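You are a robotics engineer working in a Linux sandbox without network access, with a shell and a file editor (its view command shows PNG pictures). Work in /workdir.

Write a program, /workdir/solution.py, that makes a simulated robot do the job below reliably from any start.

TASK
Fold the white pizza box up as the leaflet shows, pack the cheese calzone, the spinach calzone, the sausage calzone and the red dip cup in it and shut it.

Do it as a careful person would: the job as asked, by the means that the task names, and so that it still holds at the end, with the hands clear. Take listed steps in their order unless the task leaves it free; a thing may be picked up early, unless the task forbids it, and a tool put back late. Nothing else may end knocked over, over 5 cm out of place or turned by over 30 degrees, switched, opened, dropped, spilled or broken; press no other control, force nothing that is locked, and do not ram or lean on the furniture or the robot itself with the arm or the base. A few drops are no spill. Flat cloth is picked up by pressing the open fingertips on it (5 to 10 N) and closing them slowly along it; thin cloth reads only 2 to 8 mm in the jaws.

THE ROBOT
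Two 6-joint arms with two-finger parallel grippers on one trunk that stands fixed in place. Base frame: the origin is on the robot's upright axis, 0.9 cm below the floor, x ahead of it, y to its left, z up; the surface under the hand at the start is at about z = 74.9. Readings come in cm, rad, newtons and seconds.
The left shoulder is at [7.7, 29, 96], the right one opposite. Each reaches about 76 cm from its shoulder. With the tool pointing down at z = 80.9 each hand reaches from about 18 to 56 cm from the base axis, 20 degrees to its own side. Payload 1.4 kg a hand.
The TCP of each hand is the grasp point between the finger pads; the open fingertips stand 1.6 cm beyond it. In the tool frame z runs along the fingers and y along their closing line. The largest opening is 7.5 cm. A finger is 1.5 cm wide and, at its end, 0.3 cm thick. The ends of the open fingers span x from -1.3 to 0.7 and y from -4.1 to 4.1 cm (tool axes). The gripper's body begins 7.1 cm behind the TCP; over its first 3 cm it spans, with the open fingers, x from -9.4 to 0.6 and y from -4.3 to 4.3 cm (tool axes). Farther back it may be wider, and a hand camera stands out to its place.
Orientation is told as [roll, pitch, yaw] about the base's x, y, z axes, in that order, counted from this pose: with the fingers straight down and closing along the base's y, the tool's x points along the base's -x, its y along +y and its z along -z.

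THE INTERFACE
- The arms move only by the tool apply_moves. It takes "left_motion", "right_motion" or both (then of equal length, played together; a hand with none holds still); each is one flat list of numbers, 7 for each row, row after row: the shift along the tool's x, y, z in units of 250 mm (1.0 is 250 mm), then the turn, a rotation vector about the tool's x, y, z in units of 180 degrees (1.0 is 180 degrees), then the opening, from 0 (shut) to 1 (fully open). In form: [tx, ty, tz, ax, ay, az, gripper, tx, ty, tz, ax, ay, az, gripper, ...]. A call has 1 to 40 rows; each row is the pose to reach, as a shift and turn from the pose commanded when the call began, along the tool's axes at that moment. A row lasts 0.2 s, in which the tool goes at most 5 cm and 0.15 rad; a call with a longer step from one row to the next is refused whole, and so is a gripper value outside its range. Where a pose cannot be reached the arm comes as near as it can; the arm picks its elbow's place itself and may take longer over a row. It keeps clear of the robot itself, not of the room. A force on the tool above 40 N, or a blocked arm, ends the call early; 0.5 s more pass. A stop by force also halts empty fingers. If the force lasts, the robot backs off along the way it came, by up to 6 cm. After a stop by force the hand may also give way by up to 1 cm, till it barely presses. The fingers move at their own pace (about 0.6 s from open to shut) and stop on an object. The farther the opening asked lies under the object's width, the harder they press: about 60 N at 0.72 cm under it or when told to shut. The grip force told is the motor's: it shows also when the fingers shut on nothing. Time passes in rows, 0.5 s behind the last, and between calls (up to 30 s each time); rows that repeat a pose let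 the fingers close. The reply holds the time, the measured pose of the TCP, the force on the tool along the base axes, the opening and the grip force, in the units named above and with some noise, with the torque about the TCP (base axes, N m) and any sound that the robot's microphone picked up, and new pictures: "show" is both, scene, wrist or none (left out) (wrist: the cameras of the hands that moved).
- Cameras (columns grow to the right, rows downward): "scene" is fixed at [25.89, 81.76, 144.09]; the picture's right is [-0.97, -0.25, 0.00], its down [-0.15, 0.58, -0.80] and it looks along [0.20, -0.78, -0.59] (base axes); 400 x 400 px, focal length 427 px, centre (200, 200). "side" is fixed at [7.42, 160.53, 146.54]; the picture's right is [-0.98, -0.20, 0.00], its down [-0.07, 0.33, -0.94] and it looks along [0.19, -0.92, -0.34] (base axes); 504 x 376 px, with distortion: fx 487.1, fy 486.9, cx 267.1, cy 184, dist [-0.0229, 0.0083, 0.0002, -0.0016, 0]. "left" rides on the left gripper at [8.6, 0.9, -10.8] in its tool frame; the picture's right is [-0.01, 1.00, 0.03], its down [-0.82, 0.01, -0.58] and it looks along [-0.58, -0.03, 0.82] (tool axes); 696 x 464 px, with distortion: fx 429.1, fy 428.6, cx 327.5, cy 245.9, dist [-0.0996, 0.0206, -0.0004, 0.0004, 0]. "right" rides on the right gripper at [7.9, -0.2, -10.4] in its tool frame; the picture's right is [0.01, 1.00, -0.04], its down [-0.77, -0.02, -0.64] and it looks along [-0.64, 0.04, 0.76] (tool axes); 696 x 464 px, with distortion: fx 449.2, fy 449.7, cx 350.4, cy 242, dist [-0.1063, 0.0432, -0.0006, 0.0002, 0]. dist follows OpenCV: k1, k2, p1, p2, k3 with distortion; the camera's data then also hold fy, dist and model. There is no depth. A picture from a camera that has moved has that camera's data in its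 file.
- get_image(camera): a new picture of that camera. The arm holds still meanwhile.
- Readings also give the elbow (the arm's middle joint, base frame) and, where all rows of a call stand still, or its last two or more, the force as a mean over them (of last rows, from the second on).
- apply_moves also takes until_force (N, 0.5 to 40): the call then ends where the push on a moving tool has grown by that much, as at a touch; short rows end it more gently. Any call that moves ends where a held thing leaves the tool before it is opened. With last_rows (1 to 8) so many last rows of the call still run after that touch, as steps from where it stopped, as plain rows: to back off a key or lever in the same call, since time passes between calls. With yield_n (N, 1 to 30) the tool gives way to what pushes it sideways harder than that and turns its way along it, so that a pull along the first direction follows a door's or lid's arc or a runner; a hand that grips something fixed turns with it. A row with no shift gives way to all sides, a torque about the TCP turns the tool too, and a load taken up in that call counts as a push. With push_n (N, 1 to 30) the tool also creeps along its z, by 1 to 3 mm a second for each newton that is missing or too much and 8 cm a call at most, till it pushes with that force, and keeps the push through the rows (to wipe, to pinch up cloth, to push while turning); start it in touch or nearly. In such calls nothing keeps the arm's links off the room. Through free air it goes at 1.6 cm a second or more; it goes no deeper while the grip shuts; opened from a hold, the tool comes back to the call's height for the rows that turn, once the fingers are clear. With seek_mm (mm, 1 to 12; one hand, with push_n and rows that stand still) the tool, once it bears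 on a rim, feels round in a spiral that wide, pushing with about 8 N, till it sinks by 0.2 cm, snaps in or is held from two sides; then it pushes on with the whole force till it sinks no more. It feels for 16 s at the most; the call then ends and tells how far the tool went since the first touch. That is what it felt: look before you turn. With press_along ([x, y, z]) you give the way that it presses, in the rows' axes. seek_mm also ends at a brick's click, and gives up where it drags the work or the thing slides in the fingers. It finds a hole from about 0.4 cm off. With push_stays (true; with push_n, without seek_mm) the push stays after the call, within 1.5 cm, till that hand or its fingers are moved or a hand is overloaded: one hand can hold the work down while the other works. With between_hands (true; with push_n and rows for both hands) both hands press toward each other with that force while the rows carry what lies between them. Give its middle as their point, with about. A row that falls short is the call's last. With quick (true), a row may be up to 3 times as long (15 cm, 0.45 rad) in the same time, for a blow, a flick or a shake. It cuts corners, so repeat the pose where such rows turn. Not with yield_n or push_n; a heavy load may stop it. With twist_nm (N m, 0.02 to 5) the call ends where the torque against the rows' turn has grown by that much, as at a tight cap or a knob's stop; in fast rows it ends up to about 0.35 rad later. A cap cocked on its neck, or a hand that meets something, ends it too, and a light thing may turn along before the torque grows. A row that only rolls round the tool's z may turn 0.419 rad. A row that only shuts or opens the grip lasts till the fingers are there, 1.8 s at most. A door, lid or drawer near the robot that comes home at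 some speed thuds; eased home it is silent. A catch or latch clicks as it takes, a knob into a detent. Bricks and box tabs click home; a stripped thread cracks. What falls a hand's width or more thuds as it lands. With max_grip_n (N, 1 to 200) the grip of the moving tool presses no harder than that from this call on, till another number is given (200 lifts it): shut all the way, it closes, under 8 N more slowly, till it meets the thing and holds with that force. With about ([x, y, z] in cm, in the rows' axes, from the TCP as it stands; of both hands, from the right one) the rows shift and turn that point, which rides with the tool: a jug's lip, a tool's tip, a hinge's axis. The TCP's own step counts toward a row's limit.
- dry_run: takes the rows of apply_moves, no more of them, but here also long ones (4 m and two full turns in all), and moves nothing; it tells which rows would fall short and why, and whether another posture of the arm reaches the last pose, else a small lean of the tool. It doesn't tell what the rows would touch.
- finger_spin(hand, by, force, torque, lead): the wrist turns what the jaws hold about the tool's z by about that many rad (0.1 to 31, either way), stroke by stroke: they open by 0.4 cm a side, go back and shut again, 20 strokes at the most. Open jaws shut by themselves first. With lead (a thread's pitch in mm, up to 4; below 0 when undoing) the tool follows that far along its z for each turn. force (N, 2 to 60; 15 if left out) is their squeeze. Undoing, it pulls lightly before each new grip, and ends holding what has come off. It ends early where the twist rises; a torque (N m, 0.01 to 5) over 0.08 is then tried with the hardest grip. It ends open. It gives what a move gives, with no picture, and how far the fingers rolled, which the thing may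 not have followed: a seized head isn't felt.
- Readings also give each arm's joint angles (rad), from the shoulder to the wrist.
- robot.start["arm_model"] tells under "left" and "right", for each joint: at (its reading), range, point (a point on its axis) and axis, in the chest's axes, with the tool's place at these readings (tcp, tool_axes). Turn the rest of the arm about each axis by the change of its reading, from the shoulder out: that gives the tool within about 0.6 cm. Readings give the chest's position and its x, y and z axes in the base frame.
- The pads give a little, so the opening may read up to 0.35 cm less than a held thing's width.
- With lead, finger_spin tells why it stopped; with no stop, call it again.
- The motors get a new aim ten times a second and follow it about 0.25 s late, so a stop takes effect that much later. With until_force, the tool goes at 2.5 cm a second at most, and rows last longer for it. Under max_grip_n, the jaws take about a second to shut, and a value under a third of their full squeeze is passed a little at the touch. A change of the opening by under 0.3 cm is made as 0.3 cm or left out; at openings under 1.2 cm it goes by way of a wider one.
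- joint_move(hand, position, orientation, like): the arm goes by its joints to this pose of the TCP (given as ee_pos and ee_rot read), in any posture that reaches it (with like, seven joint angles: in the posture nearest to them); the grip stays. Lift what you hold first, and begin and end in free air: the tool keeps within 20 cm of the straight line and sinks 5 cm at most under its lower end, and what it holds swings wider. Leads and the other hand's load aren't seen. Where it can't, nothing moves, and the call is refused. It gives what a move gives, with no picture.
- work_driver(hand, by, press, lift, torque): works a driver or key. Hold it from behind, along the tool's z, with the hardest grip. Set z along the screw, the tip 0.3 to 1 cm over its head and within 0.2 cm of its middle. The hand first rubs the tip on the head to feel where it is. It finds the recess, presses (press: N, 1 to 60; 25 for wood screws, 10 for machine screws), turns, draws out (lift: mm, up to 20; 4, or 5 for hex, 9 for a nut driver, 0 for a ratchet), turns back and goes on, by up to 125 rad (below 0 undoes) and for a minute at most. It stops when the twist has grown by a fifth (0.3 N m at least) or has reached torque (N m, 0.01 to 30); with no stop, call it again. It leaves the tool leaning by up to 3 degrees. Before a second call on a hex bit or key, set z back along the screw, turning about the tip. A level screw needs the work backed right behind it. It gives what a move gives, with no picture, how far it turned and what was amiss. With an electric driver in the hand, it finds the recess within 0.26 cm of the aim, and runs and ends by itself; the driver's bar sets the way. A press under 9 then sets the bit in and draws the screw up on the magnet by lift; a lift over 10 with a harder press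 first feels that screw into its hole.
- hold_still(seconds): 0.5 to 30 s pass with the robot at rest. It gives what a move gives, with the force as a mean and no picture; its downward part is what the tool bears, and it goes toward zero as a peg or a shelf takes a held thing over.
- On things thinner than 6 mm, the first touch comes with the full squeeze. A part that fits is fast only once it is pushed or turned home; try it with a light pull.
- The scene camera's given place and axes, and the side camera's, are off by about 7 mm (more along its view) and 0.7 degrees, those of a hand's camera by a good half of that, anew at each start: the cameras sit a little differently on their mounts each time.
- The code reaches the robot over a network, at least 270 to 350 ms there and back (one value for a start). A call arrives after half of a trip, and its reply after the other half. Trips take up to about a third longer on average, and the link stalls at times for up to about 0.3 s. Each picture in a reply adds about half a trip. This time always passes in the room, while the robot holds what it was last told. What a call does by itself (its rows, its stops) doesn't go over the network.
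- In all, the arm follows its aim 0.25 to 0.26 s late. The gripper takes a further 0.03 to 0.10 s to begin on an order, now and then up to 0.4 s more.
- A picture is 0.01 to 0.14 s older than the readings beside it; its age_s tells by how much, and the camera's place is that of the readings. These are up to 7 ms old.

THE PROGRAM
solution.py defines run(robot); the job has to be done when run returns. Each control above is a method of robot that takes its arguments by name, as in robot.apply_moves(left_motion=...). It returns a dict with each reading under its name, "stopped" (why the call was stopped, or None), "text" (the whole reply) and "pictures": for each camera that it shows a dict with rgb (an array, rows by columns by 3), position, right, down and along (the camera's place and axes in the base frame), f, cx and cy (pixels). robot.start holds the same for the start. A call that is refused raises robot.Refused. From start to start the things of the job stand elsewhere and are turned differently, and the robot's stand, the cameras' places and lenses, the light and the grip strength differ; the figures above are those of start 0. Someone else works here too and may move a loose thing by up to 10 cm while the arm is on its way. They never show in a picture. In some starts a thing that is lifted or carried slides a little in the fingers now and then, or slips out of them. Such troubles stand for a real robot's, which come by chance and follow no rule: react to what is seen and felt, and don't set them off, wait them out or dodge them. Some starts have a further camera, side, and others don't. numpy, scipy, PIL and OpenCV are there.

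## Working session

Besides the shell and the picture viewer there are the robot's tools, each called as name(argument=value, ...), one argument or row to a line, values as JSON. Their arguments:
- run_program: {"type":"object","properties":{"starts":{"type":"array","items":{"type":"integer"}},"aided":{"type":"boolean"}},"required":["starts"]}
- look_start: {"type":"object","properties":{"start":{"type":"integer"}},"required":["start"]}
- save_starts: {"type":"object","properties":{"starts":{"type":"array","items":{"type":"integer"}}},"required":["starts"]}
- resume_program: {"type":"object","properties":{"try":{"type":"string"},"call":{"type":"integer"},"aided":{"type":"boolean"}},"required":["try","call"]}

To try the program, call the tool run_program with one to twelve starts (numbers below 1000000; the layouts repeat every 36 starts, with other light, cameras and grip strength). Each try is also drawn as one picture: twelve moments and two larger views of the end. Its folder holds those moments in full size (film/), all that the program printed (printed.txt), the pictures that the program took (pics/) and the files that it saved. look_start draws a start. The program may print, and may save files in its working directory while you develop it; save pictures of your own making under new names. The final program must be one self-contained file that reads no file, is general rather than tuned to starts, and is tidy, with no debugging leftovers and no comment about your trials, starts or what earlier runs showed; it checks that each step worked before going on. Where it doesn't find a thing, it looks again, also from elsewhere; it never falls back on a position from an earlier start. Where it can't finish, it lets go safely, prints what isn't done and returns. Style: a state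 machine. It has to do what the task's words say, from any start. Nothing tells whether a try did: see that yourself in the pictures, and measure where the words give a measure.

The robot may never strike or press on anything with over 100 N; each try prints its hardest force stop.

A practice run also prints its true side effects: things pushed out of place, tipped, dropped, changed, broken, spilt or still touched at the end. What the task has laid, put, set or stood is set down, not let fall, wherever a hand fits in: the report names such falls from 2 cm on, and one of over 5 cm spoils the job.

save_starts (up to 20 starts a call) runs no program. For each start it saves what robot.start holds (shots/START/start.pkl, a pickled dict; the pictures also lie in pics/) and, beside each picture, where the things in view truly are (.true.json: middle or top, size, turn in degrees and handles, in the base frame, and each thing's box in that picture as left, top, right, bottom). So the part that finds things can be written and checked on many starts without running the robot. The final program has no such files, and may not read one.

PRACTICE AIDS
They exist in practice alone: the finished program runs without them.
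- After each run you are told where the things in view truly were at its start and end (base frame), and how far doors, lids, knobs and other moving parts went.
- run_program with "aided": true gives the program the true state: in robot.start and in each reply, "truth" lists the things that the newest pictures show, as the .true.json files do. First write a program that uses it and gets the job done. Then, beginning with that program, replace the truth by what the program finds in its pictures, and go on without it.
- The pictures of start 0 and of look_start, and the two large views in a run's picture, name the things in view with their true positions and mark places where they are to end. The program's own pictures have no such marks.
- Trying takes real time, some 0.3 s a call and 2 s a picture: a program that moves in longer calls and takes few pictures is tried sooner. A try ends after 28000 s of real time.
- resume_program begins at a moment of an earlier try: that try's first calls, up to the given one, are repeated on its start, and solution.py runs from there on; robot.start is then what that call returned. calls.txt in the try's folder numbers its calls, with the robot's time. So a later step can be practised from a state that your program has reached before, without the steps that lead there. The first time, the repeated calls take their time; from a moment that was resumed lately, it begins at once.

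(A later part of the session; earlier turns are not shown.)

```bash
    """Bends a lifted panel so far over, with the outer finger of the open hand, that it springs back to upright."""

    def __init__(self, cell, name, top):
        super().__init__(cell, name)
        self.top, self.start, self.depth, self.middle = top, cell.ang[name], depth_of(name), middle(name)
        rolls = [(-20, -20), (-10, -10), (-3, -5)] + [(-3, 15), (-10, 0)] * (top < 155)

        def poses(*key):
            return [above(self.pose(key, angle, out)[0], z) for angle, out, z in
                    ((self.start, 1.2, 6), (self.start, 1.2, 0), (90, 0, 0), (top, 0, 0), (80, 3.5, 6))]

        self.ways = Ways([(*key, *roll) for key in itertools.product(range(-40, 41, 10), (1, -1), (0, -3, 3, -6, 6))
                          for roll in rolls],
                         lambda fore, flip, u, roll, _: 0.005 * abs(fore) + 0.02 * abs(u) + 0.1 * (roll > -5),
                         poses, 7.5, family(name))
        self.helps = holds(18, 22, 26, 30, 34) if PANELS[name][0] == "lid" else holds(-8, -4, 0, 4, 8)

    def mismatch(self, key, places):
        return 0.04 * np.abs(apply(inv(self.C), places)[:, 1] - self.middle - key[2])

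    def pose(self, key, angle, out=0.0, under=1.7):
        """The finger bears on the panel's edge with its pad or, when the panel leans away, on its face with its tip."""
        roll = np.interp(angle, (30, 100), key[3:])
        if angle < 90 + roll:
            p = apply(bent(angle), (self.depth, 0, -CARD / 2))
            p = p - bent(roll)[:3, 2] * min(under, p[2])
        else:
            p = apply(bent(angle), (self.depth - under, 0, -CARD / 2 - 0.15 * np.sin((angle - 90 - roll) * DEG)))
        T, spot = leaning(key[0], key[1], roll, p + (out, key[2] + self.middle, 0), 3.75)
        return self.C @ T, spot, 7.5

    def work(self, arm, key, plan):
        cell = self.cell
        self.approach(arm, plan.work.poses[0], 7.5)
        start, out = cell.ang[self.name], self.H[:3, 0]
        height = self.depth * np.sin(start * DEG)
        under = height if height < 2.6 else 1.9
        T, spot, _ = self.pose(key, start, 1.2, under)
        T = cell.B @ T
        on_table = height < 2.6 and cell.inland(apply(T, spot)) > 1
        if not on_table:
            under = min(1.9, height - 0.45)
            T = cell.B @ self.pose(key, start, 1.2, under)[0]

        def pose(angle):
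            return self.pose(key, angle, 0, np.interp(angle, (90, 125), (under, 1.9)))

        arm.line(above(T, under + 2))
        arm.settle(0.5)
        if on_table:
            touch_down(arm, T, spot)
        else:
            arm.line(T, step=0.8)
            arm.settle(0.2)
        arm.line(cell.B @ pose(start)[0], 0.4, push=-5 * out - on_table * Z, spot=spot)
        self.swing(arm, start, self.top, pose,
                   lambda a: self.across(a) * (1 + 0.02 * a) - out * np.interp(a, (20, 70), (4, 0)))
        arm.accept()
        arm.line([shift(*1.5 * out + 4 * Z) @ arm.pose(), cell.B @ plan.work.poses[-1]], 1, show="wrist", loose=True)
        cell.box.loosen(0.5, 1)
        self.review()
        self.let_go(arm.other)


def overhang(R, way):
    """How far the shut fingers stand out in this level direction beyond their tip."""
    S = moved(frame(R), finger_spheres(0))
    up, ahead = S[:, 2] - S[:, 2].min(), S[:, :3] @ way + S[:, 3]
    return ahead[up < 4].max() - ahead[up < 0.4].max()


def touching(T, block, away):
    """The tool pose, moved away until its shut fingers just touch the block."""
    s = np.arange(-0.5, 7, 0.05)
    hit = np.nonzero(Blocks([block]).gap(moved(T, finger_spheres(0)) + s[:, None, None] * np.r_[away, 0]) < 0)[0]
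    return shift(*away * (s[hit[-1]] if len(hit) else 0)) @ T


class Ear(Fold):
    """Bends an ear of a raised side in with the shut fingers."""

    def __init__(self, cell, name, top):
        super().__init__(cell, name)
        self.top, self.start, self.angles, self.side = top, cell.ang[name], dict(cell.ang), PANELS[name][0]
        self.depth, self.middle = depth_of(name), middle(name)
        face = {a: (self.C @ bent(a))[:3, 2] for a in (self.start, 0, 50, 100, top)}
        self.tips = [apply(self.C @ bent(a), (self.depth - 1.7, self.middle, -out)) + z * Z for a, out, z in
                     ((self.start, 2.5, 5), (self.start, 2.5, -1), (45, 0.5, -1), (90, 0.5, 0), (top, 0.5, 0), (70, 0.5, 5))]

        def cost(*key):
            R = STANCES[key]
            return 0.004 * key[0] + 0.2 * overhang(R, face[top]) + 0.03 * sum(overhang(R, face[a]) for a in (0, 50, 100))

        def poses(*key):
            back = face[self.start] * overhang(STANCES[key], face[self.start])
            return [placed(STANCES[key], tip - back * (k < 2)) for k, tip in enumerate(self.tips)]

        self.ways = Ways([key for key, R in STANCES.items() if overhang(R, face[top]) < 1.5 and overhang(R, face[0]) < 2.2],
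                         cost, poses, 0, family(self.side))
        self.helps = holds(-8, 0, 8, 18, 26)

    def mismatch(self, key, places):
        return 9 * (np.linalg.norm(places[:, :2] - self.tips[4][:2], axis=1) < 7)

    def pose(self, key, angle, out=0.0):
        P = self.C @ bent(angle)
        tip = apply(P, (self.depth - np.interp(angle, (40, 100), (1.3, 1.9)), self.middle, 0))
        T = touching(placed(STANCES[key], tip - np.interp(angle, (40, 100), (1.5, 0.5)) * Z),
                     box_blocks(np.eye(4), {**self.angles, self.name: angle})[self.name], -P[:3, 2])
        return shift(*-P[:3, 2] * out) @ T, TIP, 0

    def work(self, arm, key, plan):
        cell, first = self.cell, self.pose(key, self.start, 1.3)[0]
        self.approach(arm, shift(*5 * self.C[:3, 1] * np.sign(self.C[2, 1])) @ first, 0)
        arm.line(cell.B @ first, step=1)
        arm.settle(0.2)
        self.swing(arm, self.start - 10, self.top, lambda a: self.pose(key, a),
                   lambda a: self.across(a) * 0.007 * max(a, 0), 28)
        back = [cell.B @ self.pose(key, a)[0] for a in np.linspace(self.top, 0.55 * self.top - 15, 7)]
        arm.accept()
        arm.line(back)
        arm.rise(6, show="wrist")
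        cell.box.loosen(0.3, 1)
        self.review()
        self.let_go(arm.other)

    def review(self, shots=None):
        self.cell.box.doubt[self.side] = 4
        super().review(shots)


class Roll(Fold):
    """Raises the front wall, rolls the inner wall over the front ears and presses its tabs home."""

    HEEL = np.array([-9.0, 0, -7.1])
    LATCHED = {"front": 89.5, "rim": 86.0, "inner": 94.0}

    def __init__(self, cell):
        super().__init__(cell, "front")
        start = min(self.slope(), 50)

        def poses(*key):
            return ([above(self.carried(key, a, out)[0], z) for a, out, z in ((start, 1.5, 5), (start, 1.5, 0), (100, 0, 0))]
                    + [self.rolled(key, a)[0] for a in (155, 268)] + [self.heeled(key, 31)])

        self.ways = Ways([(fore * s, s, u * s) for fore in range(-30, 11, 10) for s in (1, -1) for u in (3.5, 5)],
                         lambda fore, flip, u: 0.005 * abs(fore) + 0.02 * abs(u), poses, (0, 0, 0, 4, 2, 2), PANELS)
        self.ways.resting(lambda fore, flip, u: apply(self.C, (12.5, u, 0)), lambda inland: 9 * (inland < 1.5))
        self.helps = holds(4, 8, 18)

    def mismatch(self, key, places):
        return 0.04 * np.abs(places[:, 0])

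    def slope(self):
        return sum(self.cell.ang[name] for name in self.LATCHED)

    def straddled(self, key, slope, front, reach, lean, gap=None, out=0.0):
        """One finger is this far along the inner wall; the other is shut on it, or backs the front wall at a gap."""
        rim = np.interp(slope, (20, 70, 215, 270), (0, 10, 25, 80))
        P = bent(front) @ shift(5.31, 0, 0) @ bent(rim) @ shift(0.68, 0, 0) @ bent(slope - front - rim)
        p = apply(P, (reach, 0, -0.3))
        if slope < 95 - lean:
            edge, along = apply(P, (5.27, 0, -0.3)), bent(95 - lean)[:3, 0]
            p = edge - along * min(5.27 - reach, edge[2] / along[2])
        width = 0 if gap is None else np.clip((5.31 * np.cos(front * DEG) + gap - p[0]) / np.cos(lean * DEG), 1.3, 7.5)
        T, spot = leaning(key[0], key[1], -lean, p + (out, key[2], 0), -width / 2 - 0.1)
        return self.C @ T, spot, width

    def carried(self, key, a, out=0.0):
        return self.straddled(key, a, np.interp(a, (50, 90, 158), (0, 14, 80)), 3.3, np.interp(a, (90, 175), (35, 22)),
                              np.interp(a, (110, 150), (0, 1.5)) if a > 110 else None, out)

    def rolled(self, key, a):
        return self.straddled(key, a, np.interp(a, (160, 200, 260), (85, 82, 86)),
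                              np.interp(a, (155, 200, 235, 260), (2.9, 3.1, 3.3, 3.2)),
                              np.interp(a, (160, 200, 240), (35, 15, 0)), 0.1)

    def heeled(self, key, tilt):
        return self.C @ leaning(tilt * key[1], key[1], 0, (-0.34, key[2], 2.6))[0]

    def work(self, arm, key, plan):
        self.approach(arm, plan.work.poses[0], 0)
        if self.slope() < 38:
            self.crease_inner(arm, key)
        self.raise_wall(arm, key)
        self.cell.clicks = 0
        self.roll_over(arm, key)
        self.press_home(arm)
        arm.jaws(5, loose=True, max_grip_n=200)
        arm.rise(8, show="wrist")
        self.cell.box.loosen(0.7, 1.5)
        self.review(self.cell.fresh + [self.cell.snap(arm.other.name)])
        self.let_go(arm.other)

    def crease_inner(self, arm, key):
        """Bends the inner wall up by itself, so that the front wall rises with it afterwards."""
        cell, start, out = self.cell, self.slope(), self.H[:3, 0]
        T, spot, _ = self.carried(key, start, 1.5)
        T = cell.B @ above(T, -apply(T, spot)[2])
        arm.line(above(T, 2))
        arm.settle(0.5)
        touch_down(arm, T, spot)
        high = lowest(moved(arm.pose(), finger_spheres(arm.width))) + 0.12 - cell.table
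        arm.offset = arm.offset @ shift(0, 0, 0.6 * np.clip(high, -0.7, 0.7))
        arm.nudge(-1.7 * out, 0.4, push=-5 * out - Z, spot=spot)
        self.swing(arm, start, 88, lambda a: self.straddled(key, a, 0, 4.1, np.interp(a, (22, 50), (35, 5))),
                   lambda a: self.across(a) * 1.5 * (a > 70) - out * np.interp(a, (20, 70), (4, 0)))
        arm.accept()
        arm.line([shift(*1.5 * out + Z) @ arm.pose(), cell.B @ above(self.carried(key, 45, 3)[0], 5)], show="wrist")
        cell.measure("inner", 0, 70)
        if self.slope() < 28:
            raise Fault("the inner wall has not come up")

    def raise_wall(self, arm, key):
        B, start = self.cell.B, min(self.slope(), 55)
        arm.line(B @ self.carried(key, start, 2.6)[0])
        arm.settle(0.3)
        arm.line(B @ self.carried(key, start)[0])

        def push(a):
            return np.interp(a, (160, 170), (1.5, 5)) * self.across(np.interp(a, (78, 155, 170), (40, 105, 180)))

        if self.swing(arm, start, 180, lambda a: self.carried(key, a), push, steer=True) < 160:
            raise Fault("the front wall has not come up")

    def roll_over(self, arm, key):
        """Draws the outer finger up to the front wall, then rolls the inner wall down between the jaws."""
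        B = self.cell.B
        for rows, force in (([(186, 85, 3.0, 20, gap) for gap in np.linspace(1.7, 0.1, 5)], 4),
                            ([(a, 85, 2.9, lean, 0.1) for a, lean in ((178, 24), (170, 28), (162, 32), (155, 35))], 0)):
            poses, spots, widths = zip(*(self.straddled(key, *row) for row in rows))
            arm.through([B @ T for T in poses], -force * Z, spots, widths)
        self.swing(arm, 160, 258, lambda a: self.rolled(key, a), lambda a: -Z * np.interp(a, (215, 250), (7, 3)), steer=True)
        arm.accept()
        arm.line([B @ self.heeled(key, key[0] * key[1])] * 3, width=1.25, loose=True)
        arm.line([B @ self.heeled(key, t) for t in np.linspace(key[0] * key[1], 29, 8)], turn=0.07, loose=True)

    def press_home(self, arm):
        """Holds the double wall between the jaws and rubs its top down with the heel of the hand."""
        along = self.H[:3, 1]
        arm.jaws(0, 6, loose=True, max_grip_n=6)
        arm.bear(-24 * Z, self.HEEL)
        for k, way in enumerate((2, -2, -2, 2, 2, -2)):
            if k == 4 and self.cell.clicks >= 2:
                break
            arm.nudge(way * along, 0.3, push=5 * way * along - 24 * Z, spot=self.HEEL, loose=True)
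        arm.bear((0, 0, 0))

    def review(self, shots=None):
        cell = self.cell
        guesses = [dict(zip(self.LATCHED, g)) for g in ((0, 0, 20), (0, 5, 45), (15, 10, 60), (30, 10, 70), (45, 10, 70),
                                                        (45, 25, 85), (60, 25, 85), (80, 30, 90))]
        if cell.choose([self.LATCHED] + guesses * (cell.clicks < 2), shots) is self.LATCHED:
            held = {**self.LATCHED, "side+": 89.0, "side-": 89.0, "front ear+": 90.0, "front ear-": 90.0}
            cell.ang.update(held)
            cell.box.doubt.update(dict.fromkeys(held, 0.0))
E
cat > lid.py <<'E'
class LidStep(Step):
    """Work on the lid, while the other hand holds the box by its front wall."""

    STATION = (40, 7, 178)

    def __init__(self, cell):
        super().__init__(cell, "back")
        self.helps = Ways(itertools.product(range(-40, 41, 10), (1, -1)), lambda fore, flip: 0.005 * abs(fore),
                          self.helping, 4, PANELS)

    def helping(self, fore, flip):
        return [above(gripping(self.cell, "front", fore, flip, 0), z) for z in (0, 6)]

    def hold(self, choice):
        arm = choice.arm
        self.approach(arm, choice.poses[-1], 4)
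        arm.line(self.cell.B @ choice.poses[-2], step=1)
        arm.settle(0.3)
        arm.jaws(0, 6, max_grip_n=20)
        if not 0.4 < arm.width < 1.8:
            raise Fault("the front wall is not between the fingers")
        self.cell.box.loosen(0.4, 1.5)


class LiftLid(LidStep):
    """Lifts the lid and the back wall by a wing, so that they stay high enough for a hand to get under them."""

    def __init__(self, cell):
        super().__init__(cell)
        self.ways = Ways(itertools.product((1, -1), (29, 26), (1, -1), (-20, 0), (0, 10, 20)),
                         lambda wing, y, flip, first, last: 0.02 * (29 - y) + 0.005 * (first - last + 40),
                         lambda *key: [above(self.pose(key, 0), 5)] + [self.pose(key, a) for a in (0, 22, 50)], 3.5, PANELS)

    def pose(self, key, angle):
        name = "wing+" if key[0] > 0 else "wing-"
        place = apply(unfold({"back": angle, name: 92})[name], (12.1 * key[0], key[1], 0))
        lean = np.interp(angle, (0, 50), key[3:])
        return aim(place, (0, np.tan(lean * DEG), -1), (0, key[2], 0), np.array([0, 0, 0.8]))

    def work(self, arm, key, plan):
        cell = self.cell
        self.approach(arm, above(self.pose(key, lid_slope(cell)), 5), 3.5)
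        start = lid_slope(cell)
        arm.line(cell.B @ self.pose(key, start), step=1)
        arm.settle(0.3)
        arm.jaws(0, 6, max_grip_n=8)
        if arm.width < 0.08:
            raise Fault("the wing is not between the fingers")
        for a, b in ((start, 50), (50, 30)):
            arm.line([cell.B @ self.pose(key, x) for x in np.linspace(a, b, 10)[1:]], step=2.5, loose=True)
        arm.jaws(3.5, max_grip_n=200)
        arm.rise(0, -6 * arm.pose()[:3, 2], show="wrist")
        self.review()
        arm.other.jaws(4, max_grip_n=200)
        arm.other.rise(6)

    def review(self, shots=None):
        self.cell.box.doubt["lid"] = 4
        self.cell.measure("back", 0, 35, shots)


def lid_slope(cell):
    return max(cell.ang["back"] + 0.75 * cell.ang["lid"], 0)


class ShutLid(LidStep):
    """Swings the lid over with shut fingers, tucks its flap in with the other hand and presses it home."""

    SHUT = {"back": 88.0, "lid": 90.0}

    def __init__(self, cell):
        super().__init__(cell)
        self.start = start = float(np.clip(lid_slope(cell), 15, 45))

        def poses(*key):
            return [above(self.pose(key, a, out), z) for a, out, z in
                    ((start, 4, 5), (start, 4, 0), (60, 0, 0), (100, 0, 0), (140, 0, 0), (183, 0, 0))]

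        self.ways = Ways(itertools.product(range(-30, 31, 10), (1, -1), (-4, 0, 4), (13, 11.5, 10)),
                         lambda fore, flip, u, reach: 0.004 * abs(fore) + 0.02 * abs(u) + 0.03 * (13 - reach),
                         poses, 0, PANELS)

    def helping(self, fore, flip):
        return [self.tucking(fore, flip, out) for out in (-0.2, 4)] + super().helping(fore, flip)

    def tucking(self, fore, flip, out):
        return crease("front") @ leaning(fore, flip, -40, (out, 0, 6.4))[0]

    def pose(self, key, angle, out=0.0):
        lean, back = np.interp(angle, (100, 180), (40, 15)), min(0.66 * angle, 90)
        P, reach = bent(back) @ shift(5.3, 0, 0) @ bent(angle - back), np.interp(angle, (70, 110), (15.8, key[3]))
        p = apply(P, (reach, 0, -0.3))
        if angle < 95 - lean:
            edge, along = apply(P, (20.3, 0, -0.3)), bent(95 - lean)[:3, 0]
            p = edge - along * min(20.3 - reach, edge[2] / along[2] - 1)
        return self.C @ leaning(key[0], key[1], -lean, p + (out, key[2], 0))[0]

    def follow(self, arm, key, start, end, **options):
        angles = np.linspace(start, end, int(abs(end - start) / 5) + 2)[1:]
        arm.line([self.cell.B @ self.pose(key, a) for a in angles], **{"step": 2.5, **options})

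    def work(self, arm, key, plan):
        cell, helper = self.cell, arm.other
        tucked, ready = plan.help.poses[:2]
        self.approach(arm, plan.work.poses[0], 0)
        arm.line([cell.B @ self.pose(key, self.start, out) for out in (4, 0)])
        self.follow(arm, key, self.start, 135)
        helper.jaws(4, max_grip_n=200)
        helper.line([above(helper.pose(), 3), shift(*3 * Z - 7 * cell.B[:3, 1]) @ helper.pose()])
        helper.line(cell.B @ ready, width=0)
        helper.settle(0.3)
        self.follow(arm, key, 135, 167)
        cell.ang.update(back=90, lid=75)
        arm.bear(-3 * Z, rows=2)
        helper.line(cell.B @ tucked, step=0.5)
        self.follow(arm, key, 170, 174, step=0.4, push=-3 * Z)
        helper.line(cell.B @ ready)
        for angle in (177, 180, 183):
            arm.accept()
            self.follow(arm, key, angle - 3, angle, step=0.4, push=-4 * Z)
        arm.bear(-15 * Z)
        down = apply(inv(cell.B) @ arm.pose(), TIP)[2] < 6.4
        arm.accept()
        self.follow(arm, key, 180, 140)
        cell.ang.update(self.SHUT if down else {"back": 84, "lid": 62})

    def review(self, shots=None):
        guesses = [(0, 0), (20, 0), (35, 5), (50, 15), (65, 30), (80, 45), (84, 62), (88, 76)]
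        self.cell.choose([self.SHUT] + [dict(zip(self.SHUT, guess)) for guess in guesses], shots)
E
cat > pack.py <<'E'
# Places in the box (x, y, turn). At each, the inner finger comes down beside the end of the one before it.
SLOTS = [(-3.1, -5.0, 0), (5.1, -3.1, 90), (3.1, 5.5, 180), (-5.1, 3.3, 270)]


@functools.cache
def grasps(kind):
    """Poses of the hand in the frame of a piece of food, with their costs."""
    if kind == "cup":
        choices = itertools.product(range(0, 360, 20), [0], range(-45, 41, 5), (0, -5, 5), [0])
    else:
        choices = itertools.product((0, 180), (0, -12, 12, -24, 24), range(-45, 41, 5), (0, -5, 5), (0, -1.5, 1.5))
    out, hand = {}, hand_spheres(7.5)
    for turn, skew, tilt, cant, along in choices:
        R = rz((turn + skew) * DEG) @ rot(X * cant * DEG) @ rot(Y * tilt * DEG) @ DOWN
        low = hand[:, :3] @ R[2] - hand[:, 3]
        if low[hand[:, 2] < -2.5].min() > low.min() + 0.4:
            T = frame(R, (along - 0.9 * R[0, 2], -0.9 * R[1, 2], 0.3 - low.min()))
            out[turn, skew, tilt, cant, along] = T, 0.012 * abs(skew) + 0.004 * abs(tilt) + 0.05 * abs(cant) + 0.1 * abs(along)
    return out


def slot_of(cell, food):
    """The nearest place in the box, and how far off it the food lies."""
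    off = np.linalg.norm(np.array(SLOTS)[:, :2] - apply(inv(cell.B), np.r_[food.place, 0])[:2], axis=1)
    return off.argmin(), off.min()


def packed(cell, food):
    """Whether a piece of food lies in the box, clear of where the lid's wings and flap come down."""
    S = moved(inv(cell.B), food.spheres(0))
    return (np.abs(S[:, :2] - (0, 0.3)).max(1) + S[:, 3]).max() < 9.4


def slot_targets(cell, food):
    """The free places in the box, as (cost, pose in the box frame)."""
    taken = {slot_of(cell, f)[0] for f in cell.food if f is not food and in_box(cell, f)}
    if food.kind == "cup":
        return [(0, level(*slot, CARD / 2) @ level(-2, 0, turn))
                for k, slot in enumerate(SLOTS) if k not in taken for turn in range(0, 360, 30)]
    return [((0.1 + 0.15 * flipped) * ((k + 1) % 4 not in taken), level(*slot, CARD / 2) @ level(0, 0, 180 * flipped))
            for k, slot in enumerate(SLOTS) if k not in taken for flipped in (0, 1)]


def lid_targets():
    """Places on the open lid, where food can be taken up again with another grasp or by the other hand."""
    return [(0.001 * abs(turn % 180 - 90), level(0, y, turn, CARD / 2)) for y in (21, 25) for turn in range(0, 360, 30)]


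def aside_targets(cell, food, station):
    """Free places on the table, out of the way of the box as it goes to a station and is worked on there."""
    swept = moved(np.array([between(cell.B, station, t) for t in (0, 0.5, 1)]), outline_spheres({})).reshape(-1, 4)
    others = np.vstack([f.spheres(cell.table) for f in cell.food if f is not food] + [swept[:1]])
    poses = np.array([level(x, y, turn, cell.table) for x in range(24, 60, 3) for y in range(-51, 61, 3)
                      for turn in range(0, 180, 30) if np.hypot(*food.place - (x, y)) < 45])
    S = moved(poses, BODY[food.kind][::2])
    on_blank = Blocks(list(box_blocks(station, {}).values()) + list(box_blocks(cell.B, {}).values())).gap(S)
    free = np.min([on_blank - 3, gap_between(S, swept) - 2, gap_between(S, others) - 3,
                   Blocks([cell.leaflet]).gap(S) - 8, cell.inland(S[..., :3]).min(1) - 4], 0)
    reach = np.min([np.linalg.norm(poses[:, :2, 3] - arm.chain.base[:2], axis=1) for arm in cell.arms.values()], 0)
    cost = 0.04 * np.maximum(8 - on_blank, 0) + 0.03 * np.maximum(np.abs(reach - 37) - 7, 0)
    cost += 0.002 * np.linalg.norm(poses[:, :2, 3] - food.place, axis=1)
    return [(cost[k], inv(cell.B) @ poses[k] @ level(0, 0, turn))
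            for k in [k for k in np.argsort(cost) if free[k] > 0][:90] for turn in (0, 180)]


class Carry:
    """Takes a piece of food to the best of some targets, each given as (cost, pose in the box frame)."""

    LOOK = shift(3, 0, -9)

    def __init__(self, cell, food, targets):
        self.cell, self.food, self.targets = cell, food, targets
        self.tried = cell.tried[food]
        self.score, self.choice = -9.0, None
        self.plan(cell.arms.values())

    def plan(self, arms):
        cell, table, self.score, self.choice = copy.copy(self.cell), grasps(self.food.kind), -9.0, None
        cell.food = [f for f in cell.food if f is not self.food]
        source = inv(cell.B) @ self.food.pose(cell.table)
        picks = Ways(table, lambda *key: table[key][1],
                     lambda *key: [source @ T for T in (table[key][0] @ self.LOOK, table[key][0], above(table[key][0], 8))],
                     7.5, margin=-0.5 if in_box(cell, self.food) else 0.3)
        for arm in arms if self.targets else ():
            found = {pick.key: pick for pick in picks.rank(cell, arm, cell.B, self.tried) if not pick.blockers}
            found = dict(itertools.islice(found.items(), 2000 // len(self.targets) + 1))
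            puts = found and Ways([(*key, n) for key in found for n in range(len(self.targets))],
                                  lambda *key: 1 - found[key[:-1]].score + self.targets[key[-1]][0],
                                  lambda *key: [above(self.targets[key[-1]][1], z) @ table[key[:-1]][0] for z in (8, 0)],
                                  6, margin=-1).rank(cell, arm, cell.B)
            if puts and puts[0].score > self.score:
                self.score, self.choice = puts[0].score, puts[0]

    def perform(self):
        cell, food, arm = self.cell, self.food, self.choice.arm
        cell.park(arm.other)
        grasp, expected = grasps(food.kind)[self.choice.key[:-1]][0], food.pose(cell.table)
        arm.go(expected @ grasp @ self.LOOK, 7.5, show="wrist")
        food.doubt += 1
        cell.watch()
        if food.kind == "cup":
            food.yaw = yaw_of(expected)
        distance, angle = apart(food.pose(cell.table), expected)
        if food in cell.food and distance < 2 and angle < 0.2:
            self.tried.append((arm.name, self.choice.key[:-1]))
            self.put(arm, self.pick(arm, grasp))

    def pick(self, arm, grasp):
        """Takes the food low down with a light grip; gives the hand's pose in the food's frame."""
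        cell, food = self.cell, self.food
        T = food.pose(cell.table) @ grasp
        arm.line(above(T, 3.2))
        arm.settle(0.2)
        arm.line(above(T, 0.3), step=0.8)
        arm.settle(0.2)
        touch_down(arm, T, TIP)
        floor = lowest(moved(arm.pose(), finger_spheres(7.5))) + 0.1
        arm.line(food.pose(floor) @ grasp)
        arm.jaws(0, 8, max_grip_n=4)
        if not 3.2 < arm.width < 6.3:
            raise Fault(f"the {food.kind} is not between the fingers")
        held = inv(food.pose(floor)) @ arm.pose()
        held[:2, 3] += held[:2, 1] * ((grasp - held)[:2, 3] @ held[:2, 1])
        cell.food.remove(food)
        arm.burden = moved(inv(held), BODY[food.kind])
        arm.line(above(T, 8), step=1)
        return held

    def put(self, arm, held):
        cell, food, target = self.cell, self.food, self.targets[self.choice.key[-1]][1]
        arm.go(cell.B @ above(target, 8) @ held)
        arm.settle(0.4)
        arm.line(cell.B @ target @ held, step=0.8)
        arm.settle(0.3, 2)
        arm.jaws(min(7.5, arm.width + 1.2), max_grip_n=200, loose=True)
        food.put(arm.pose() @ inv(held))
        cell.food.append(food)
        arm.burden = arm.burden[:0]
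        self.tried.clear()
        arm.rise(9, show="wrist")
        cell.watch()

    def review(self, shots=None):
        """No crease is worked on."""
E
cat > job.py <<'E'
def view(cell, arm, point, distance, unlike=()):
    """A picture of a point from about this far, from as steeply above as the arm can; unlike those from other poses."""
    mount = cell.mounts[arm.name]
    sight = unit(mount[:3, :3] @ (0, -0.22, 1))

    def cost(*stance):
        R = STANCES[stance]
        return 0.6 * np.arccos(-R[2] @ sight) + sum(max(0, np.sum(R * T[:3, :3]) - 1) / 4 for T in unlike)

    def poses(*stance):
        R = STANCES[stance]
        return [inv(cell.B) @ frame(R, point - R @ (mount[:3, 3] + distance * sight))]

    choice = Ways(STANCES, cost, poses, 7.5, margin=2).best(cell, arm)
    if choice:
        arm.go(cell.B @ choice.poses[0], 7.5, show="wrist")
    return cell.fresh if choice else []


def overview(cell, point, distance, count=1):
    """Pictures of a point by both hands in turn."""
    shots = []
    for arm in cell.arms.values():
        cell.park(arm.other)
        for _ in range(count):
            shots += view(cell, arm, point, distance, [s.read for s in shots if s.camera == arm.name])
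    return shots


def look_round(cell, aside=0.0):
    """Pictures of all of the table that the hands can reach."""
    shots = []
    for arm in cell.arms.values():
        cell.park(arm.other)
        for x, y, distance in ((32, 12, 45), (66, 4, 55), (58, 42, 48), (36, 52, 45)):
            shots += view(cell, arm, np.array([x + aside / 2, (y + aside) * SIDE[arm.name], cell.table]), distance)
        cell.park(arm)
    return shots + [cell.snap("scene")]


def calibrate(cell, arm, shots):
    """Learns the errors of an arm, its camera and its fingers from views of the blank with the hand turned all ways."""
    shots = [s for s in shots if s.camera == arm.name]
    cell.park(arm.other)
    for k, (height, turns) in enumerate(((15, (0, 180)), (11, (90, 270)), (12, (45, 135, 225, 315)),
                                         (5, (0, 180)), (5, (90, 270)))):
        choice = Ways(itertools.product((0, 15), turns, (-8, 12, 20) if k < 3 else (0, 5)),
                      lambda tilt, turn, y: 0.01 * tilt + 0.01 * abs(y - 3),
                      lambda tilt, turn, y: [placed(rot(Y * -tilt * DEG) @ rz(turn * DEG) @ DOWN, np.array([0, y, height]))],
                      7.5).best(cell, arm)
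        if choice:
            arm.go(cell.B @ choice.poses[0], 7.5, show="wrist")
            shots += cell.fresh
            cell.confirm_box()
        offset = tool_offset(shots) if k >= 2 else None
        if offset is not None:
            arm.offset = offset
            return


def release(cell, arm):
    """Sets down or lets go what the hand holds and lifts it clear."""
    if len(arm.burden) and arm.width > 3:
        arm.nudge(-Z * (lowest(moved(arm.pose(), arm.burden)) - cell.table - CARD), 0.8, loose=True)
    arm.burden = arm.burden[:0]
    arm.bear((0, 0, 0), rows=1)
    arm.jaws(min(7.5, arm.width + 1.5 * (arm.width > 0.08)), max_grip_n=200, loose=True)
    height = lowest(arm.spheres()) - cell.table
    if height < 9:
        arm.rise(10 - height)


class State(enum.Enum):
    SURVEY = "find the box"
    SIDES = "fold the sides up"
    EARS = "fold the ears in"
    FRONT = "roll the front wall over the ears"
    FLAPS = "fold the lid's wings and flap"
    PACK = "pack the food"
    SHUT = "shut the lid"
    CHECK = "check the shut box"
    FIND_FOOD = "look for the food"
    RECOVER = "let go and look again"
    GIVE_UP = "give up"
    DONE = "done"


class Job:
    """The state machine. A visit to a state does one piece of what the measured box still lacks."""

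    STAGES = list(State)[:8]
    VISITS = {State.SURVEY: 4, State.SIDES: 28, State.EARS: 28, State.FRONT: 10, State.FLAPS: 32, State.PACK: 28,
              State.SHUT: 16, State.CHECK: 5, State.FIND_FOOD: 12, State.RECOVER: 40, State.GIVE_UP: 1}
    # How far each panel is bent so that it springs back to about upright, and the least angle that will do.
    BENDS = {"side": (147, 62), "front ear": (138, 60), "back ear": (165, 80), "wing": (170, 75), "flap": (153, 62)}

    def __init__(self, robot):
        self.cell = Cell(robot)
        self.first = self.cell.fresh
        self.state = self.stage = State.SURVEY
        self.visits = collections.Counter()
        self.step, self.trouble = None, "it did not work in several tries"

    def run(self):
        while self.state is not State.DONE:
            self.state = self.visit(self.state)

    def visit(self, state):
        self.visits[state] += 1
        if state in self.STAGES:
            self.stage, self.step = state, None
        if self.visits[state] > self.VISITS[state]:
            return State.GIVE_UP
        try:
            return getattr(self, state.name.lower())()
        except (Fault, self.cell.robot.Refused) as fault:
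            self.trouble = str(fault)
            return State.RECOVER

    def survey(self):
        cell = self.cell
        shots = look_round(cell, 4 * (self.visits[State.SURVEY] - 1))
        middle = sorted(shots[:-1], key=lambda s: abs(s.on_level(s.size / 2, cell.table)[0, 1]))[:4]
        cell.find_box(shots[-1:] + middle + self.first, 26, 180)
        blank = [(T, low - 0.8, high + 0.8) for T, low, high in box_blocks(cell.B, cell.ang).values()]
        shots, self.first = self.first + shots, []
        for arm in (None, *cell.arms.values()):
            if arm:
                calibrate(cell, arm, shots)
            for shot in shots:
                cell.box.place(shot)
            *cell.edges, foot = find_edges([Map(shot, cell.table, blank) for shot in shots], cell.B[:2, 3])
            cell.leaflet = (above(foot, cell.table), (0, -22, 0), (20, 22, 27))
        cell.watch(shots)
        return State.SIDES

    def find_food(self):
        self.cell.watch(look_round(self.cell, (0, 7, -7)[self.visits[State.FIND_FOOD] % 3]))
        return self.stage

    def lacking(self, *kinds):
        """The next step for each panel of these kinds that does not stand yet."""
        cell, steps = self.cell, []
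        for name in PANELS:
            kind = name.rstrip("+-")
            if kind in kinds and cell.ang[name] < self.BENDS[kind][1]:
                if "ear" in kind:
                    steps.append(Ear(cell, name, self.BENDS[kind][0]))
                else:
                    steps.append(Sweep(cell, name, self.BENDS[kind][0]) if cell.ang[name] > 8 else Pinch(cell, name))
        return steps

    def advance(self, steps):
        """Does the easiest of the steps, or the next thing that brings the box to a place where it can be done."""
        cell = self.cell
        if cell.food_missing():
            return State.FIND_FOOD
        step, plan = max(((step, step.plan(cell.B)) for step in steps), key=lambda pair: pair[1].score)
        station, blockers = best_station(cell, step, plan)
        if blockers:
            return self.carry([Carry(cell, blockers[0], aside_targets(cell, blockers[0], station))])
        if station is not cell.B:
            moves = [Move(cell, wall, station) for wall in handles(cell)]
            step, plan = max(((move, move.plan(cell.B)) for move in moves), key=lambda pair: pair[1].score)
            if not plan.work:
                raise Fault("the box cannot be moved")
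        self.step = step
        step.perform(plan)
        return self.stage

    def carry(self, carries):
        self.step = max(carries, key=lambda carry: carry.score)
        if not self.step.choice:
            raise Fault(f"a {self.step.food.kind} is out of reach")
        self.step.perform()
        return self.stage

    def sides(self):
        steps = self.lacking("side")
        return self.advance(steps) if steps else State.EARS

    def ears(self):
        # The inner wall's edge is lifted first: afterwards the ears would be in the hand's way.
        flat = self.cell.ang["inner"] + self.cell.ang["rim"] < 8
        steps = [Pinch(self.cell, "inner")] if flat else self.lacking("front ear", "back ear")
        return self.advance(steps) if steps else State.FRONT

    def front(self):
        return State.FLAPS if "front" in handles(self.cell) else self.advance([Roll(self.cell)])

    def flaps(self):
        steps = self.lacking("wing") or self.lacking("flap")
        return self.advance(steps) if steps else State.PACK

    def pack(self):
        cell = self.cell
        if cell.food_missing():
            return State.FIND_FOOD
        loose = [food for food in cell.food if not packed(cell, food)]
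        if not loose:
            return State.SHUT
        carries = [Carry(cell, food, slot_targets(cell, food)) for food in loose]
        if max(carry.score for carry in carries) < 0.3:
            on_lid = [f for f in loose if np.linalg.norm(f.place - apply(cell.B, (0, 23, 0))[:2]) < 8]
            carries += [Carry(cell, food, [(cost + 0.3, T) for cost, T in lid_targets()]) for food in loose if not on_lid]
        return self.carry(carries)

    def shut(self):
        cell = self.cell
        if cell.ang["lid"] > 84:
            return State.CHECK
        return self.advance([ShutLid(cell) if lid_slope(cell) > 10 else LiftLid(cell)])

    def check(self):
        cell = self.cell
        cell.box.loosen(1, 2)
        ShutLid(cell).review(overview(cell, apply(cell.B, (0, -8, 5)), 36))
        cell.park(*cell.arms.values())
        return State.DONE if cell.ang["lid"] > 84 else State.SHUT

    def recover(self):
        cell = self.cell
        for arm in cell.arms.values():
            release(cell, arm)
        if self.stage is not State.SURVEY:
            shots = overview(cell, apply(cell.B, (0, 5, 0)), 44)
            cell.park(*cell.arms.values())
            shots.insert(0, cell.snap("scene"))
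            cell.find_box(shots, 15, 45)
            if self.step:
                self.step.review(shots)
            if self.stage not in (State.SHUT, State.CHECK):
                cell.watch(shots)
        return self.stage

    def give_up(self):
        for arm in self.cell.arms.values():
            try:
                release(self.cell, arm)
                self.cell.park(arm)
            except (Fault, self.cell.robot.Refused) as fault:
                print(f"The {arm.name} hand could not be drawn clear: {fault}")
        left = ", ".join(stage.value for stage in self.STAGES[self.STAGES.index(self.stage):])
        print(f"Not done: {left}. Last trouble: {self.trouble}.")
        return State.DONE


def run(robot):
    Job(robot).run()
E
sed -i 's/self.B = shift(0, 0, 74.3)/self.B = shift(41, 7, 74.3)/' see.py
cat > dev.py <<'E'
# ---- development only ----
import pickle as _pk, time as _time, sys as _sys, base64 as _b64, zlib as _zl
TRUE = {'right side': 'side+', 'left side': 'side-', 'front wall': 'front', 'wall top': 'rim', 'inner wall': 'inner', 'back wall': 'back', 'lid': 'lid', 'lid flap': 'flap',
        'right lid wing': 'wing+', 'left lid wing': 'wing-', 'right front ear': 'front ear+', 'left front ear': 'front ear-', 'right back ear': 'back ear+', 'left back ear': 'back ear-'}
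MOCK = False; ECHO = False; STOP = globals().get('STOP'); BLOB = globals().get('BLOB'); MAXFAULT = globals().get('MAXFAULT', 6)
def short(n): return n.replace('front ear', 'fe').replace('back ear', 'be').replace('side', 's').replace('wing', 'w')
def fmt(k): return ','.join(f'{v:g}' for v in k)


class Logged:
    def __init__(s, robot):
        s._r = robot; s.start = robot.start; s.Refused = robot.Refused; s.log = []; s.n = 0; s.lines = []; s.tru = dict.fromkeys(PANELS, 0.0); s.food = {}; s.b = None; s.peak = {}
        s._add('start', {}, robot.start)
    def _add(s, name, kw, o):
        d = {k: v for k, v in o.items() if k not in ('pictures',)}; d['pictures'] = {}
        for c, p in (o.get('pictures') or {}).items():
            if not MOCK: p = dict(p); p['png'] = cv2.imencode('.png', p.pop('rgb')[:, :, ::-1])[1]; d['pictures'][c] = p
        f = _sys._getframe(2); names = []
        while f and f.f_code.co_name != 'visit': names.append(f.f_code.co_name); f = f.f_back
        s.log.append(dict(n=s.n, call=name, kw=kw, out=d, tag='<'.join(n for n in names if n not in ('call', 'send', 'advance', 'perform', 'g', 'wrapped'))[:60]))
        T = {t['name']: t for t in o.get('truth', [])}
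        for k, v in TRUE.items():
            if 'white pizza box ' + k in T: s.tru[v] = T['white pizza box ' + k]['now']; s.peak[v] = max(s.peak.get(v, 0), s.tru[v])
        s.food.update({n: t for n, t in T.items() if 'calzone' in n or 'dip cup' in n}); s.b = T.get('white pizza box', s.b)
        if o.get('heard'): s.say('  heard', o['heard'])
    def say(s, *a):
        s.lines.append(f'[{s.n}] ' + ' '.join(map(str, a)))
        if ECHO: print(s.lines[-1], flush=True)
    def __getattr__(s, name):
        f = getattr(s._r, name)
        def g(**kw):
            o = f(**kw); s.n += 1; s._add(name, kw, o); return o
        return g


def patch(cls, name):
    def deco(g):
        f = getattr(cls, name)
        def wrapped(*a, **k): return g(f, *a, **k)
        setattr(cls, name, wrapped)
    return deco


def who(c): return f'{c.arm.name[0]}({fmt(c.key)})' if c else ''


@patch(Step, 'perform')
def g(f, s, plan):
    R.peak = {}; R.notes = []; n0 = R.n
    try: f(s, plan)
    finally:
        c = s.cell; names = family('front') + ['side+', 'side-', 'front ear+', 'front ear-'] if isinstance(s, Roll) else family('back') + ['back ear+', 'back ear-'] if s.name == 'back' else [s.name] + [PANELS[s.name][0]] * ('ear' in s.name or s.name == 'inner')
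        R.say(f'{n0}', type(s).__name__, short(s.name), who(plan.work), who(plan.help), f'v{plan.score:.2f}', *R.notes, f'^{R.peak.get(s.name, 0):.0f}', *[f'{short(n)}={R.tru[n]:.0f}({c.ang[n]:.0f})' for n in names],
              f'| {c.B[0, 3]:.1f} {c.B[1, 3]:.1f} {yaw_of(c.B) / DEG % 360:.0f}', *([f"e{R.b['centre'][0] - c.B[0, 3]:.1f},{R.b['centre'][1] - c.B[1, 3]:.1f},{wrap(R.b['yaw'] * DEG - yaw_of(c.B)) / DEG:.0f}"] if R.b and not MOCK else []))


@patch(Fold, 'swing')
def g(f, s, *a, **k):
    n = R.n; r = f(s, *a, **k); R.notes.append(f'sw{r:.0f}/{R.n - n}'); return r


@patch(Carry, 'pick')
def g(f, s, arm, grasp):
    r = f(s, arm, grasp); R.notes.append(f'w{arm.width} d{(r - grasp)[:3, 3].round(1)}'); return r


@patch(Carry, 'perform')
def g(f, s):
    R.notes = []; n0 = R.n; p = s.food.place
    try: f(s)
    finally:
        T = s.targets[s.choice.key[-1]][1]; t = min(R.food.values(), key=lambda t: np.linalg.norm(s.food.place - t['centre'][:2]), default=None)
        R.say(n0, 'Carry', s.food.kind, p.round(), who(s.choice), f'v{s.score:.2f} to {T[:2, 3].round(1)}{yaw_of(T) / DEG:.0f}', *R.notes, 'seen', apply(inv(s.cell.B), np.r_[s.food.place, 0])[:2].round(1), f'{s.food.doubt:.1f}',
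              *(['true', apply(inv(level(*R.b['centre'][:2], R.b['yaw'], R.b['centre'][2])), t['centre']).round(1), t['tilt']] if t and not MOCK else []))


@patch(Belief, 'study')
def g(f, s, shot):
    r = f(s, shot)
    if r[1] < 0 and s is J.cell.box: R.say('  disagrees', shot.camera, round(r[0]))
    return r


def dumps(j):
    c = j.cell; d = {k: v for k, v in c.__dict__.items() if k not in ('robot', 'arms', 'box', 'fresh', 'food', 'tried')}
    K = {k: v for k, v in c.box.__dict__.items() if k != 'errors'}; K['P'] = np.linalg.cholesky(K['P'] + 1e-9 * np.eye(len(K['P']))).astype(np.float32)
    return _zl.compress(_pk.dumps(({n: {k: v for k, v in a.__dict__.items() if k not in ('cell', 'chain', 'err')} for n, a in c.arms.items()}, {n: e.weights for n, e in c.box.errors.items()}, K, d,
                                   [f.__dict__ for f in c.food], {k: v for k, v in c.tried.items() if isinstance(k, tuple)}, j.state.name, j.stage.name, R.n)))


def loads(j, blob):
    c = j.cell; A, E, K, d, F, tried, state, stage, R.n = _pk.loads(_zl.decompress(blob)); c.__dict__.update(d); L = K['P'].astype(float); K['P'] = L @ L.T; c.box.__dict__.update(K)
    for n in A: c.arms[n].__dict__.update(A[n])
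    for n in E: c.box.errors[n].weights = E[n]
    c.food = [Food.__new__(Food) for _ in F]
    for f, v in zip(c.food, F): f.__dict__.update(v)
    c.tried.update(tried); j.state, j.stage, j.first = State[state], State[stage], []


@patch(Job, 'visit')
def g(f, j, state):
    if not MOCK: R.log[-1]['state'] = dumps(j)
    if state.name == STOP or j.visits[State.RECOVER] >= MAXFAULT: return State.DONE
    t = _time.process_time(); nxt = f(j, state); c = j.cell
    if nxt is State.RECOVER: R.say('FAULT', state.name, j.trouble[:110])
    elif state in (State.SURVEY, State.RECOVER, State.FIND_FOOD, State.CHECK):
        R.say(state.name, f'{c.B[:3, 3].round(1)} {yaw_of(c.B) / DEG % 360:.0f}', R.b and (R.b['centre'], R.b['yaw']), f'inland {c.edges and c.inland(c.B[:3, 3]).round(1)}', *[f'{x.kind[:2]}{x.place.round()}' for x in c.food],
              *([a.offset[:3, 3].round(1) for a in c.arms.values()] if state is State.SURVEY else [f'{short(n)}={R.tru[n]:.0f}({a:.0f})' for n, a in c.ang.items() if abs(a - R.tru[n]) > 8 or state is State.CHECK and n in ('lid', 'back')] * (not MOCK)))
    if _time.process_time() - t > 25: R.say('  slow', round(_time.process_time() - t))
    return nxt


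def run(robot):
    import traceback
    global R, J
    R = Logged(robot); t = _time.process_time(); J = None
    try:
        J = Job(R)
        if BLOB: loads(J, _b64.b64decode(BLOB))
        globals().get('main', Job.run)(J)
    except Exception:
        R.say('ERROR', *[l + '\n' for l in traceback.format_exc().split('\n') if l.strip(' ~^')][-9:])
    R.say('END', J and J.stage.name, 'faults', J and J.visits[State.RECOVER], 'cpu', round(_time.process_time() - t))
    if not MOCK: _pk.dump(R.log, open('log.pkl', 'wb')); open('notes.txt', 'w').write('\n'.join(R.lines) + '\n'); print(R.lines[-1])
E
rm log.py; cat > ../mk <<'E'
#!/bin/bash
# ./mk [extra dev modules]   or   ./mk final
cd /workdir; M="head kin cam box solid see things arm cell plan folds lid pack job"
if [ "$1" != final ]; then M="$M $@ dev"; fi
python3 - $M <<'P'
import sys
open('solution.py','w').write('\n\n\n'.join(open(f'dev/{m}.py').read().strip('\n') for m in sys.argv[1:])+'\n')
P
python3 -m py_compile solution.py
E
cat > ../blob <<'E'
#!/usr/bin/env python3
"""./blob RUN N : state saved at or before call N"""
import sys,glob,base64,pickle
d=glob.glob(f'/workdir/runs/{sys.argv[1]}*')[0]; e=[e for e in pickle.load(open(d+'/log.pkl','rb')) if 'state' in e and e['n']<=int(sys.argv[2])][-1]
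open('/workdir/dev/blob.py','w').write(f"BLOB = '{base64.b64encode(e['state']).decode()}'\n"); print(d,e['n'])
E
cd .. && python3 - <<'E'
s=open('tools/mock.py').read(); a=s.index("G['MOCK']=True"); b=s.index('class Mock')
s=s[:a]+'''G['MOCK']=True; G['ECHO']=len(sys.argv)==2
import pickle,copy
TAB=pickle.load(open('/workdir/tools/tables.pkl','rb')) if os.path.exists('/workdir/tools/tables.pkl') else {}
def _find(W,*a,**k):
    b=W.robot.b
    if not W.edges: W.box.B=frame(G['rz'](np.radians(b['yaw'])),b['centre'])
def _watch(W,shots=None):
    if not W.food and not any(len(a.burden) for a in W.arms.values()): W.food=[G['Food']('cup' if 'cup' in n else 'calzone',np.array(t['centre'][:2]),np.radians(t['yaw']),.3,1) for n,t in W.robot.food.items()]
def _choose(W,guesses,shots=None):
    s=G['J'].step; n=type(s).__name__; g=guesses[0]
    if len(g)==1: g={list(g)[0]:19 if n in('Pinch','LiftLid') else 46 if n=='Roll' else .655*(s.top-5)-11.5}
    W.ang.update(g); return g
C=G['Cell']; C.find_box=_find; C.study=lambda *a:True; C.choose=_choose; C.watch=_watch; C.food_missing=lambda W:False; G['tool_offset']=lambda s:np.eye(4); G['Map']=lambda *a:None
G['find_edges']=lambda m,p:TAB[LAY]
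_s=G['Shot']; _s.hide=_s.hide_block=lambda *a:None
_a=G['Arm'].aims; G['Arm'].aims=lambda s,Q,push=(0,0,0),spot=None:_a(s,Q)
'''+s[b:]
s=s.replace("s.w[h]=R[-1,6]*7.5\n","s.w[h]=R[-1,6]*7.5\n            if 'max_grip_n' in kw: s.held[h]={4:4.7,20:.9,6:1.0,200:0}.get(kw['max_grip_n'],.28)\n            s.w[h]=max(s.w[h],s.held[h])\n").replace("s.M={}","s.M={}; s.held={h:0 for h in s.T}")
s=s.replace("for i in sys.argv[1:]: G['run'](Mock(i))","""for i in sys.argv[1:]:
        LAY=int(i)%36; G['run'](Mock(i)); open(f'/workdir/tmp/mock{i}.txt','w').write('\\n'.join(G['R'].lines)+'\\n')
        if not G['ECHO']:
            L=G['R'].lines; print(i,L[-1],'moves',sum(' Move ' in l for l in L),'carries',sum(' Carry ' in l for l in L),*dict.fromkeys(l.split('] ',1)[1][:400] for l in L if 'FAULT' in l or 'ERROR' in l),flush=True)""")
open('tools/mock.py','w').write(s)
E
./mk && wc -l solution.py; ls -d runs/064* runs/06[5-7]*
```

```text
2561 solution.py
runs/064_start37
runs/064_start38
runs/064_start40
runs/064_start42
runs/064_start43
runs/064_start46
runs/064_start50
runs/064_start57
runs/064_start63
runs/064_start65
runs/064_start70
runs/064_start71
runs/065_start37
runs/065_start40
runs/065_start43
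runs/065_start57
runs/065_start65
runs/066_start43
runs/066_start57
runs/067_start37
runs/067_start43
runs/067_start57
runs/067_start65
```

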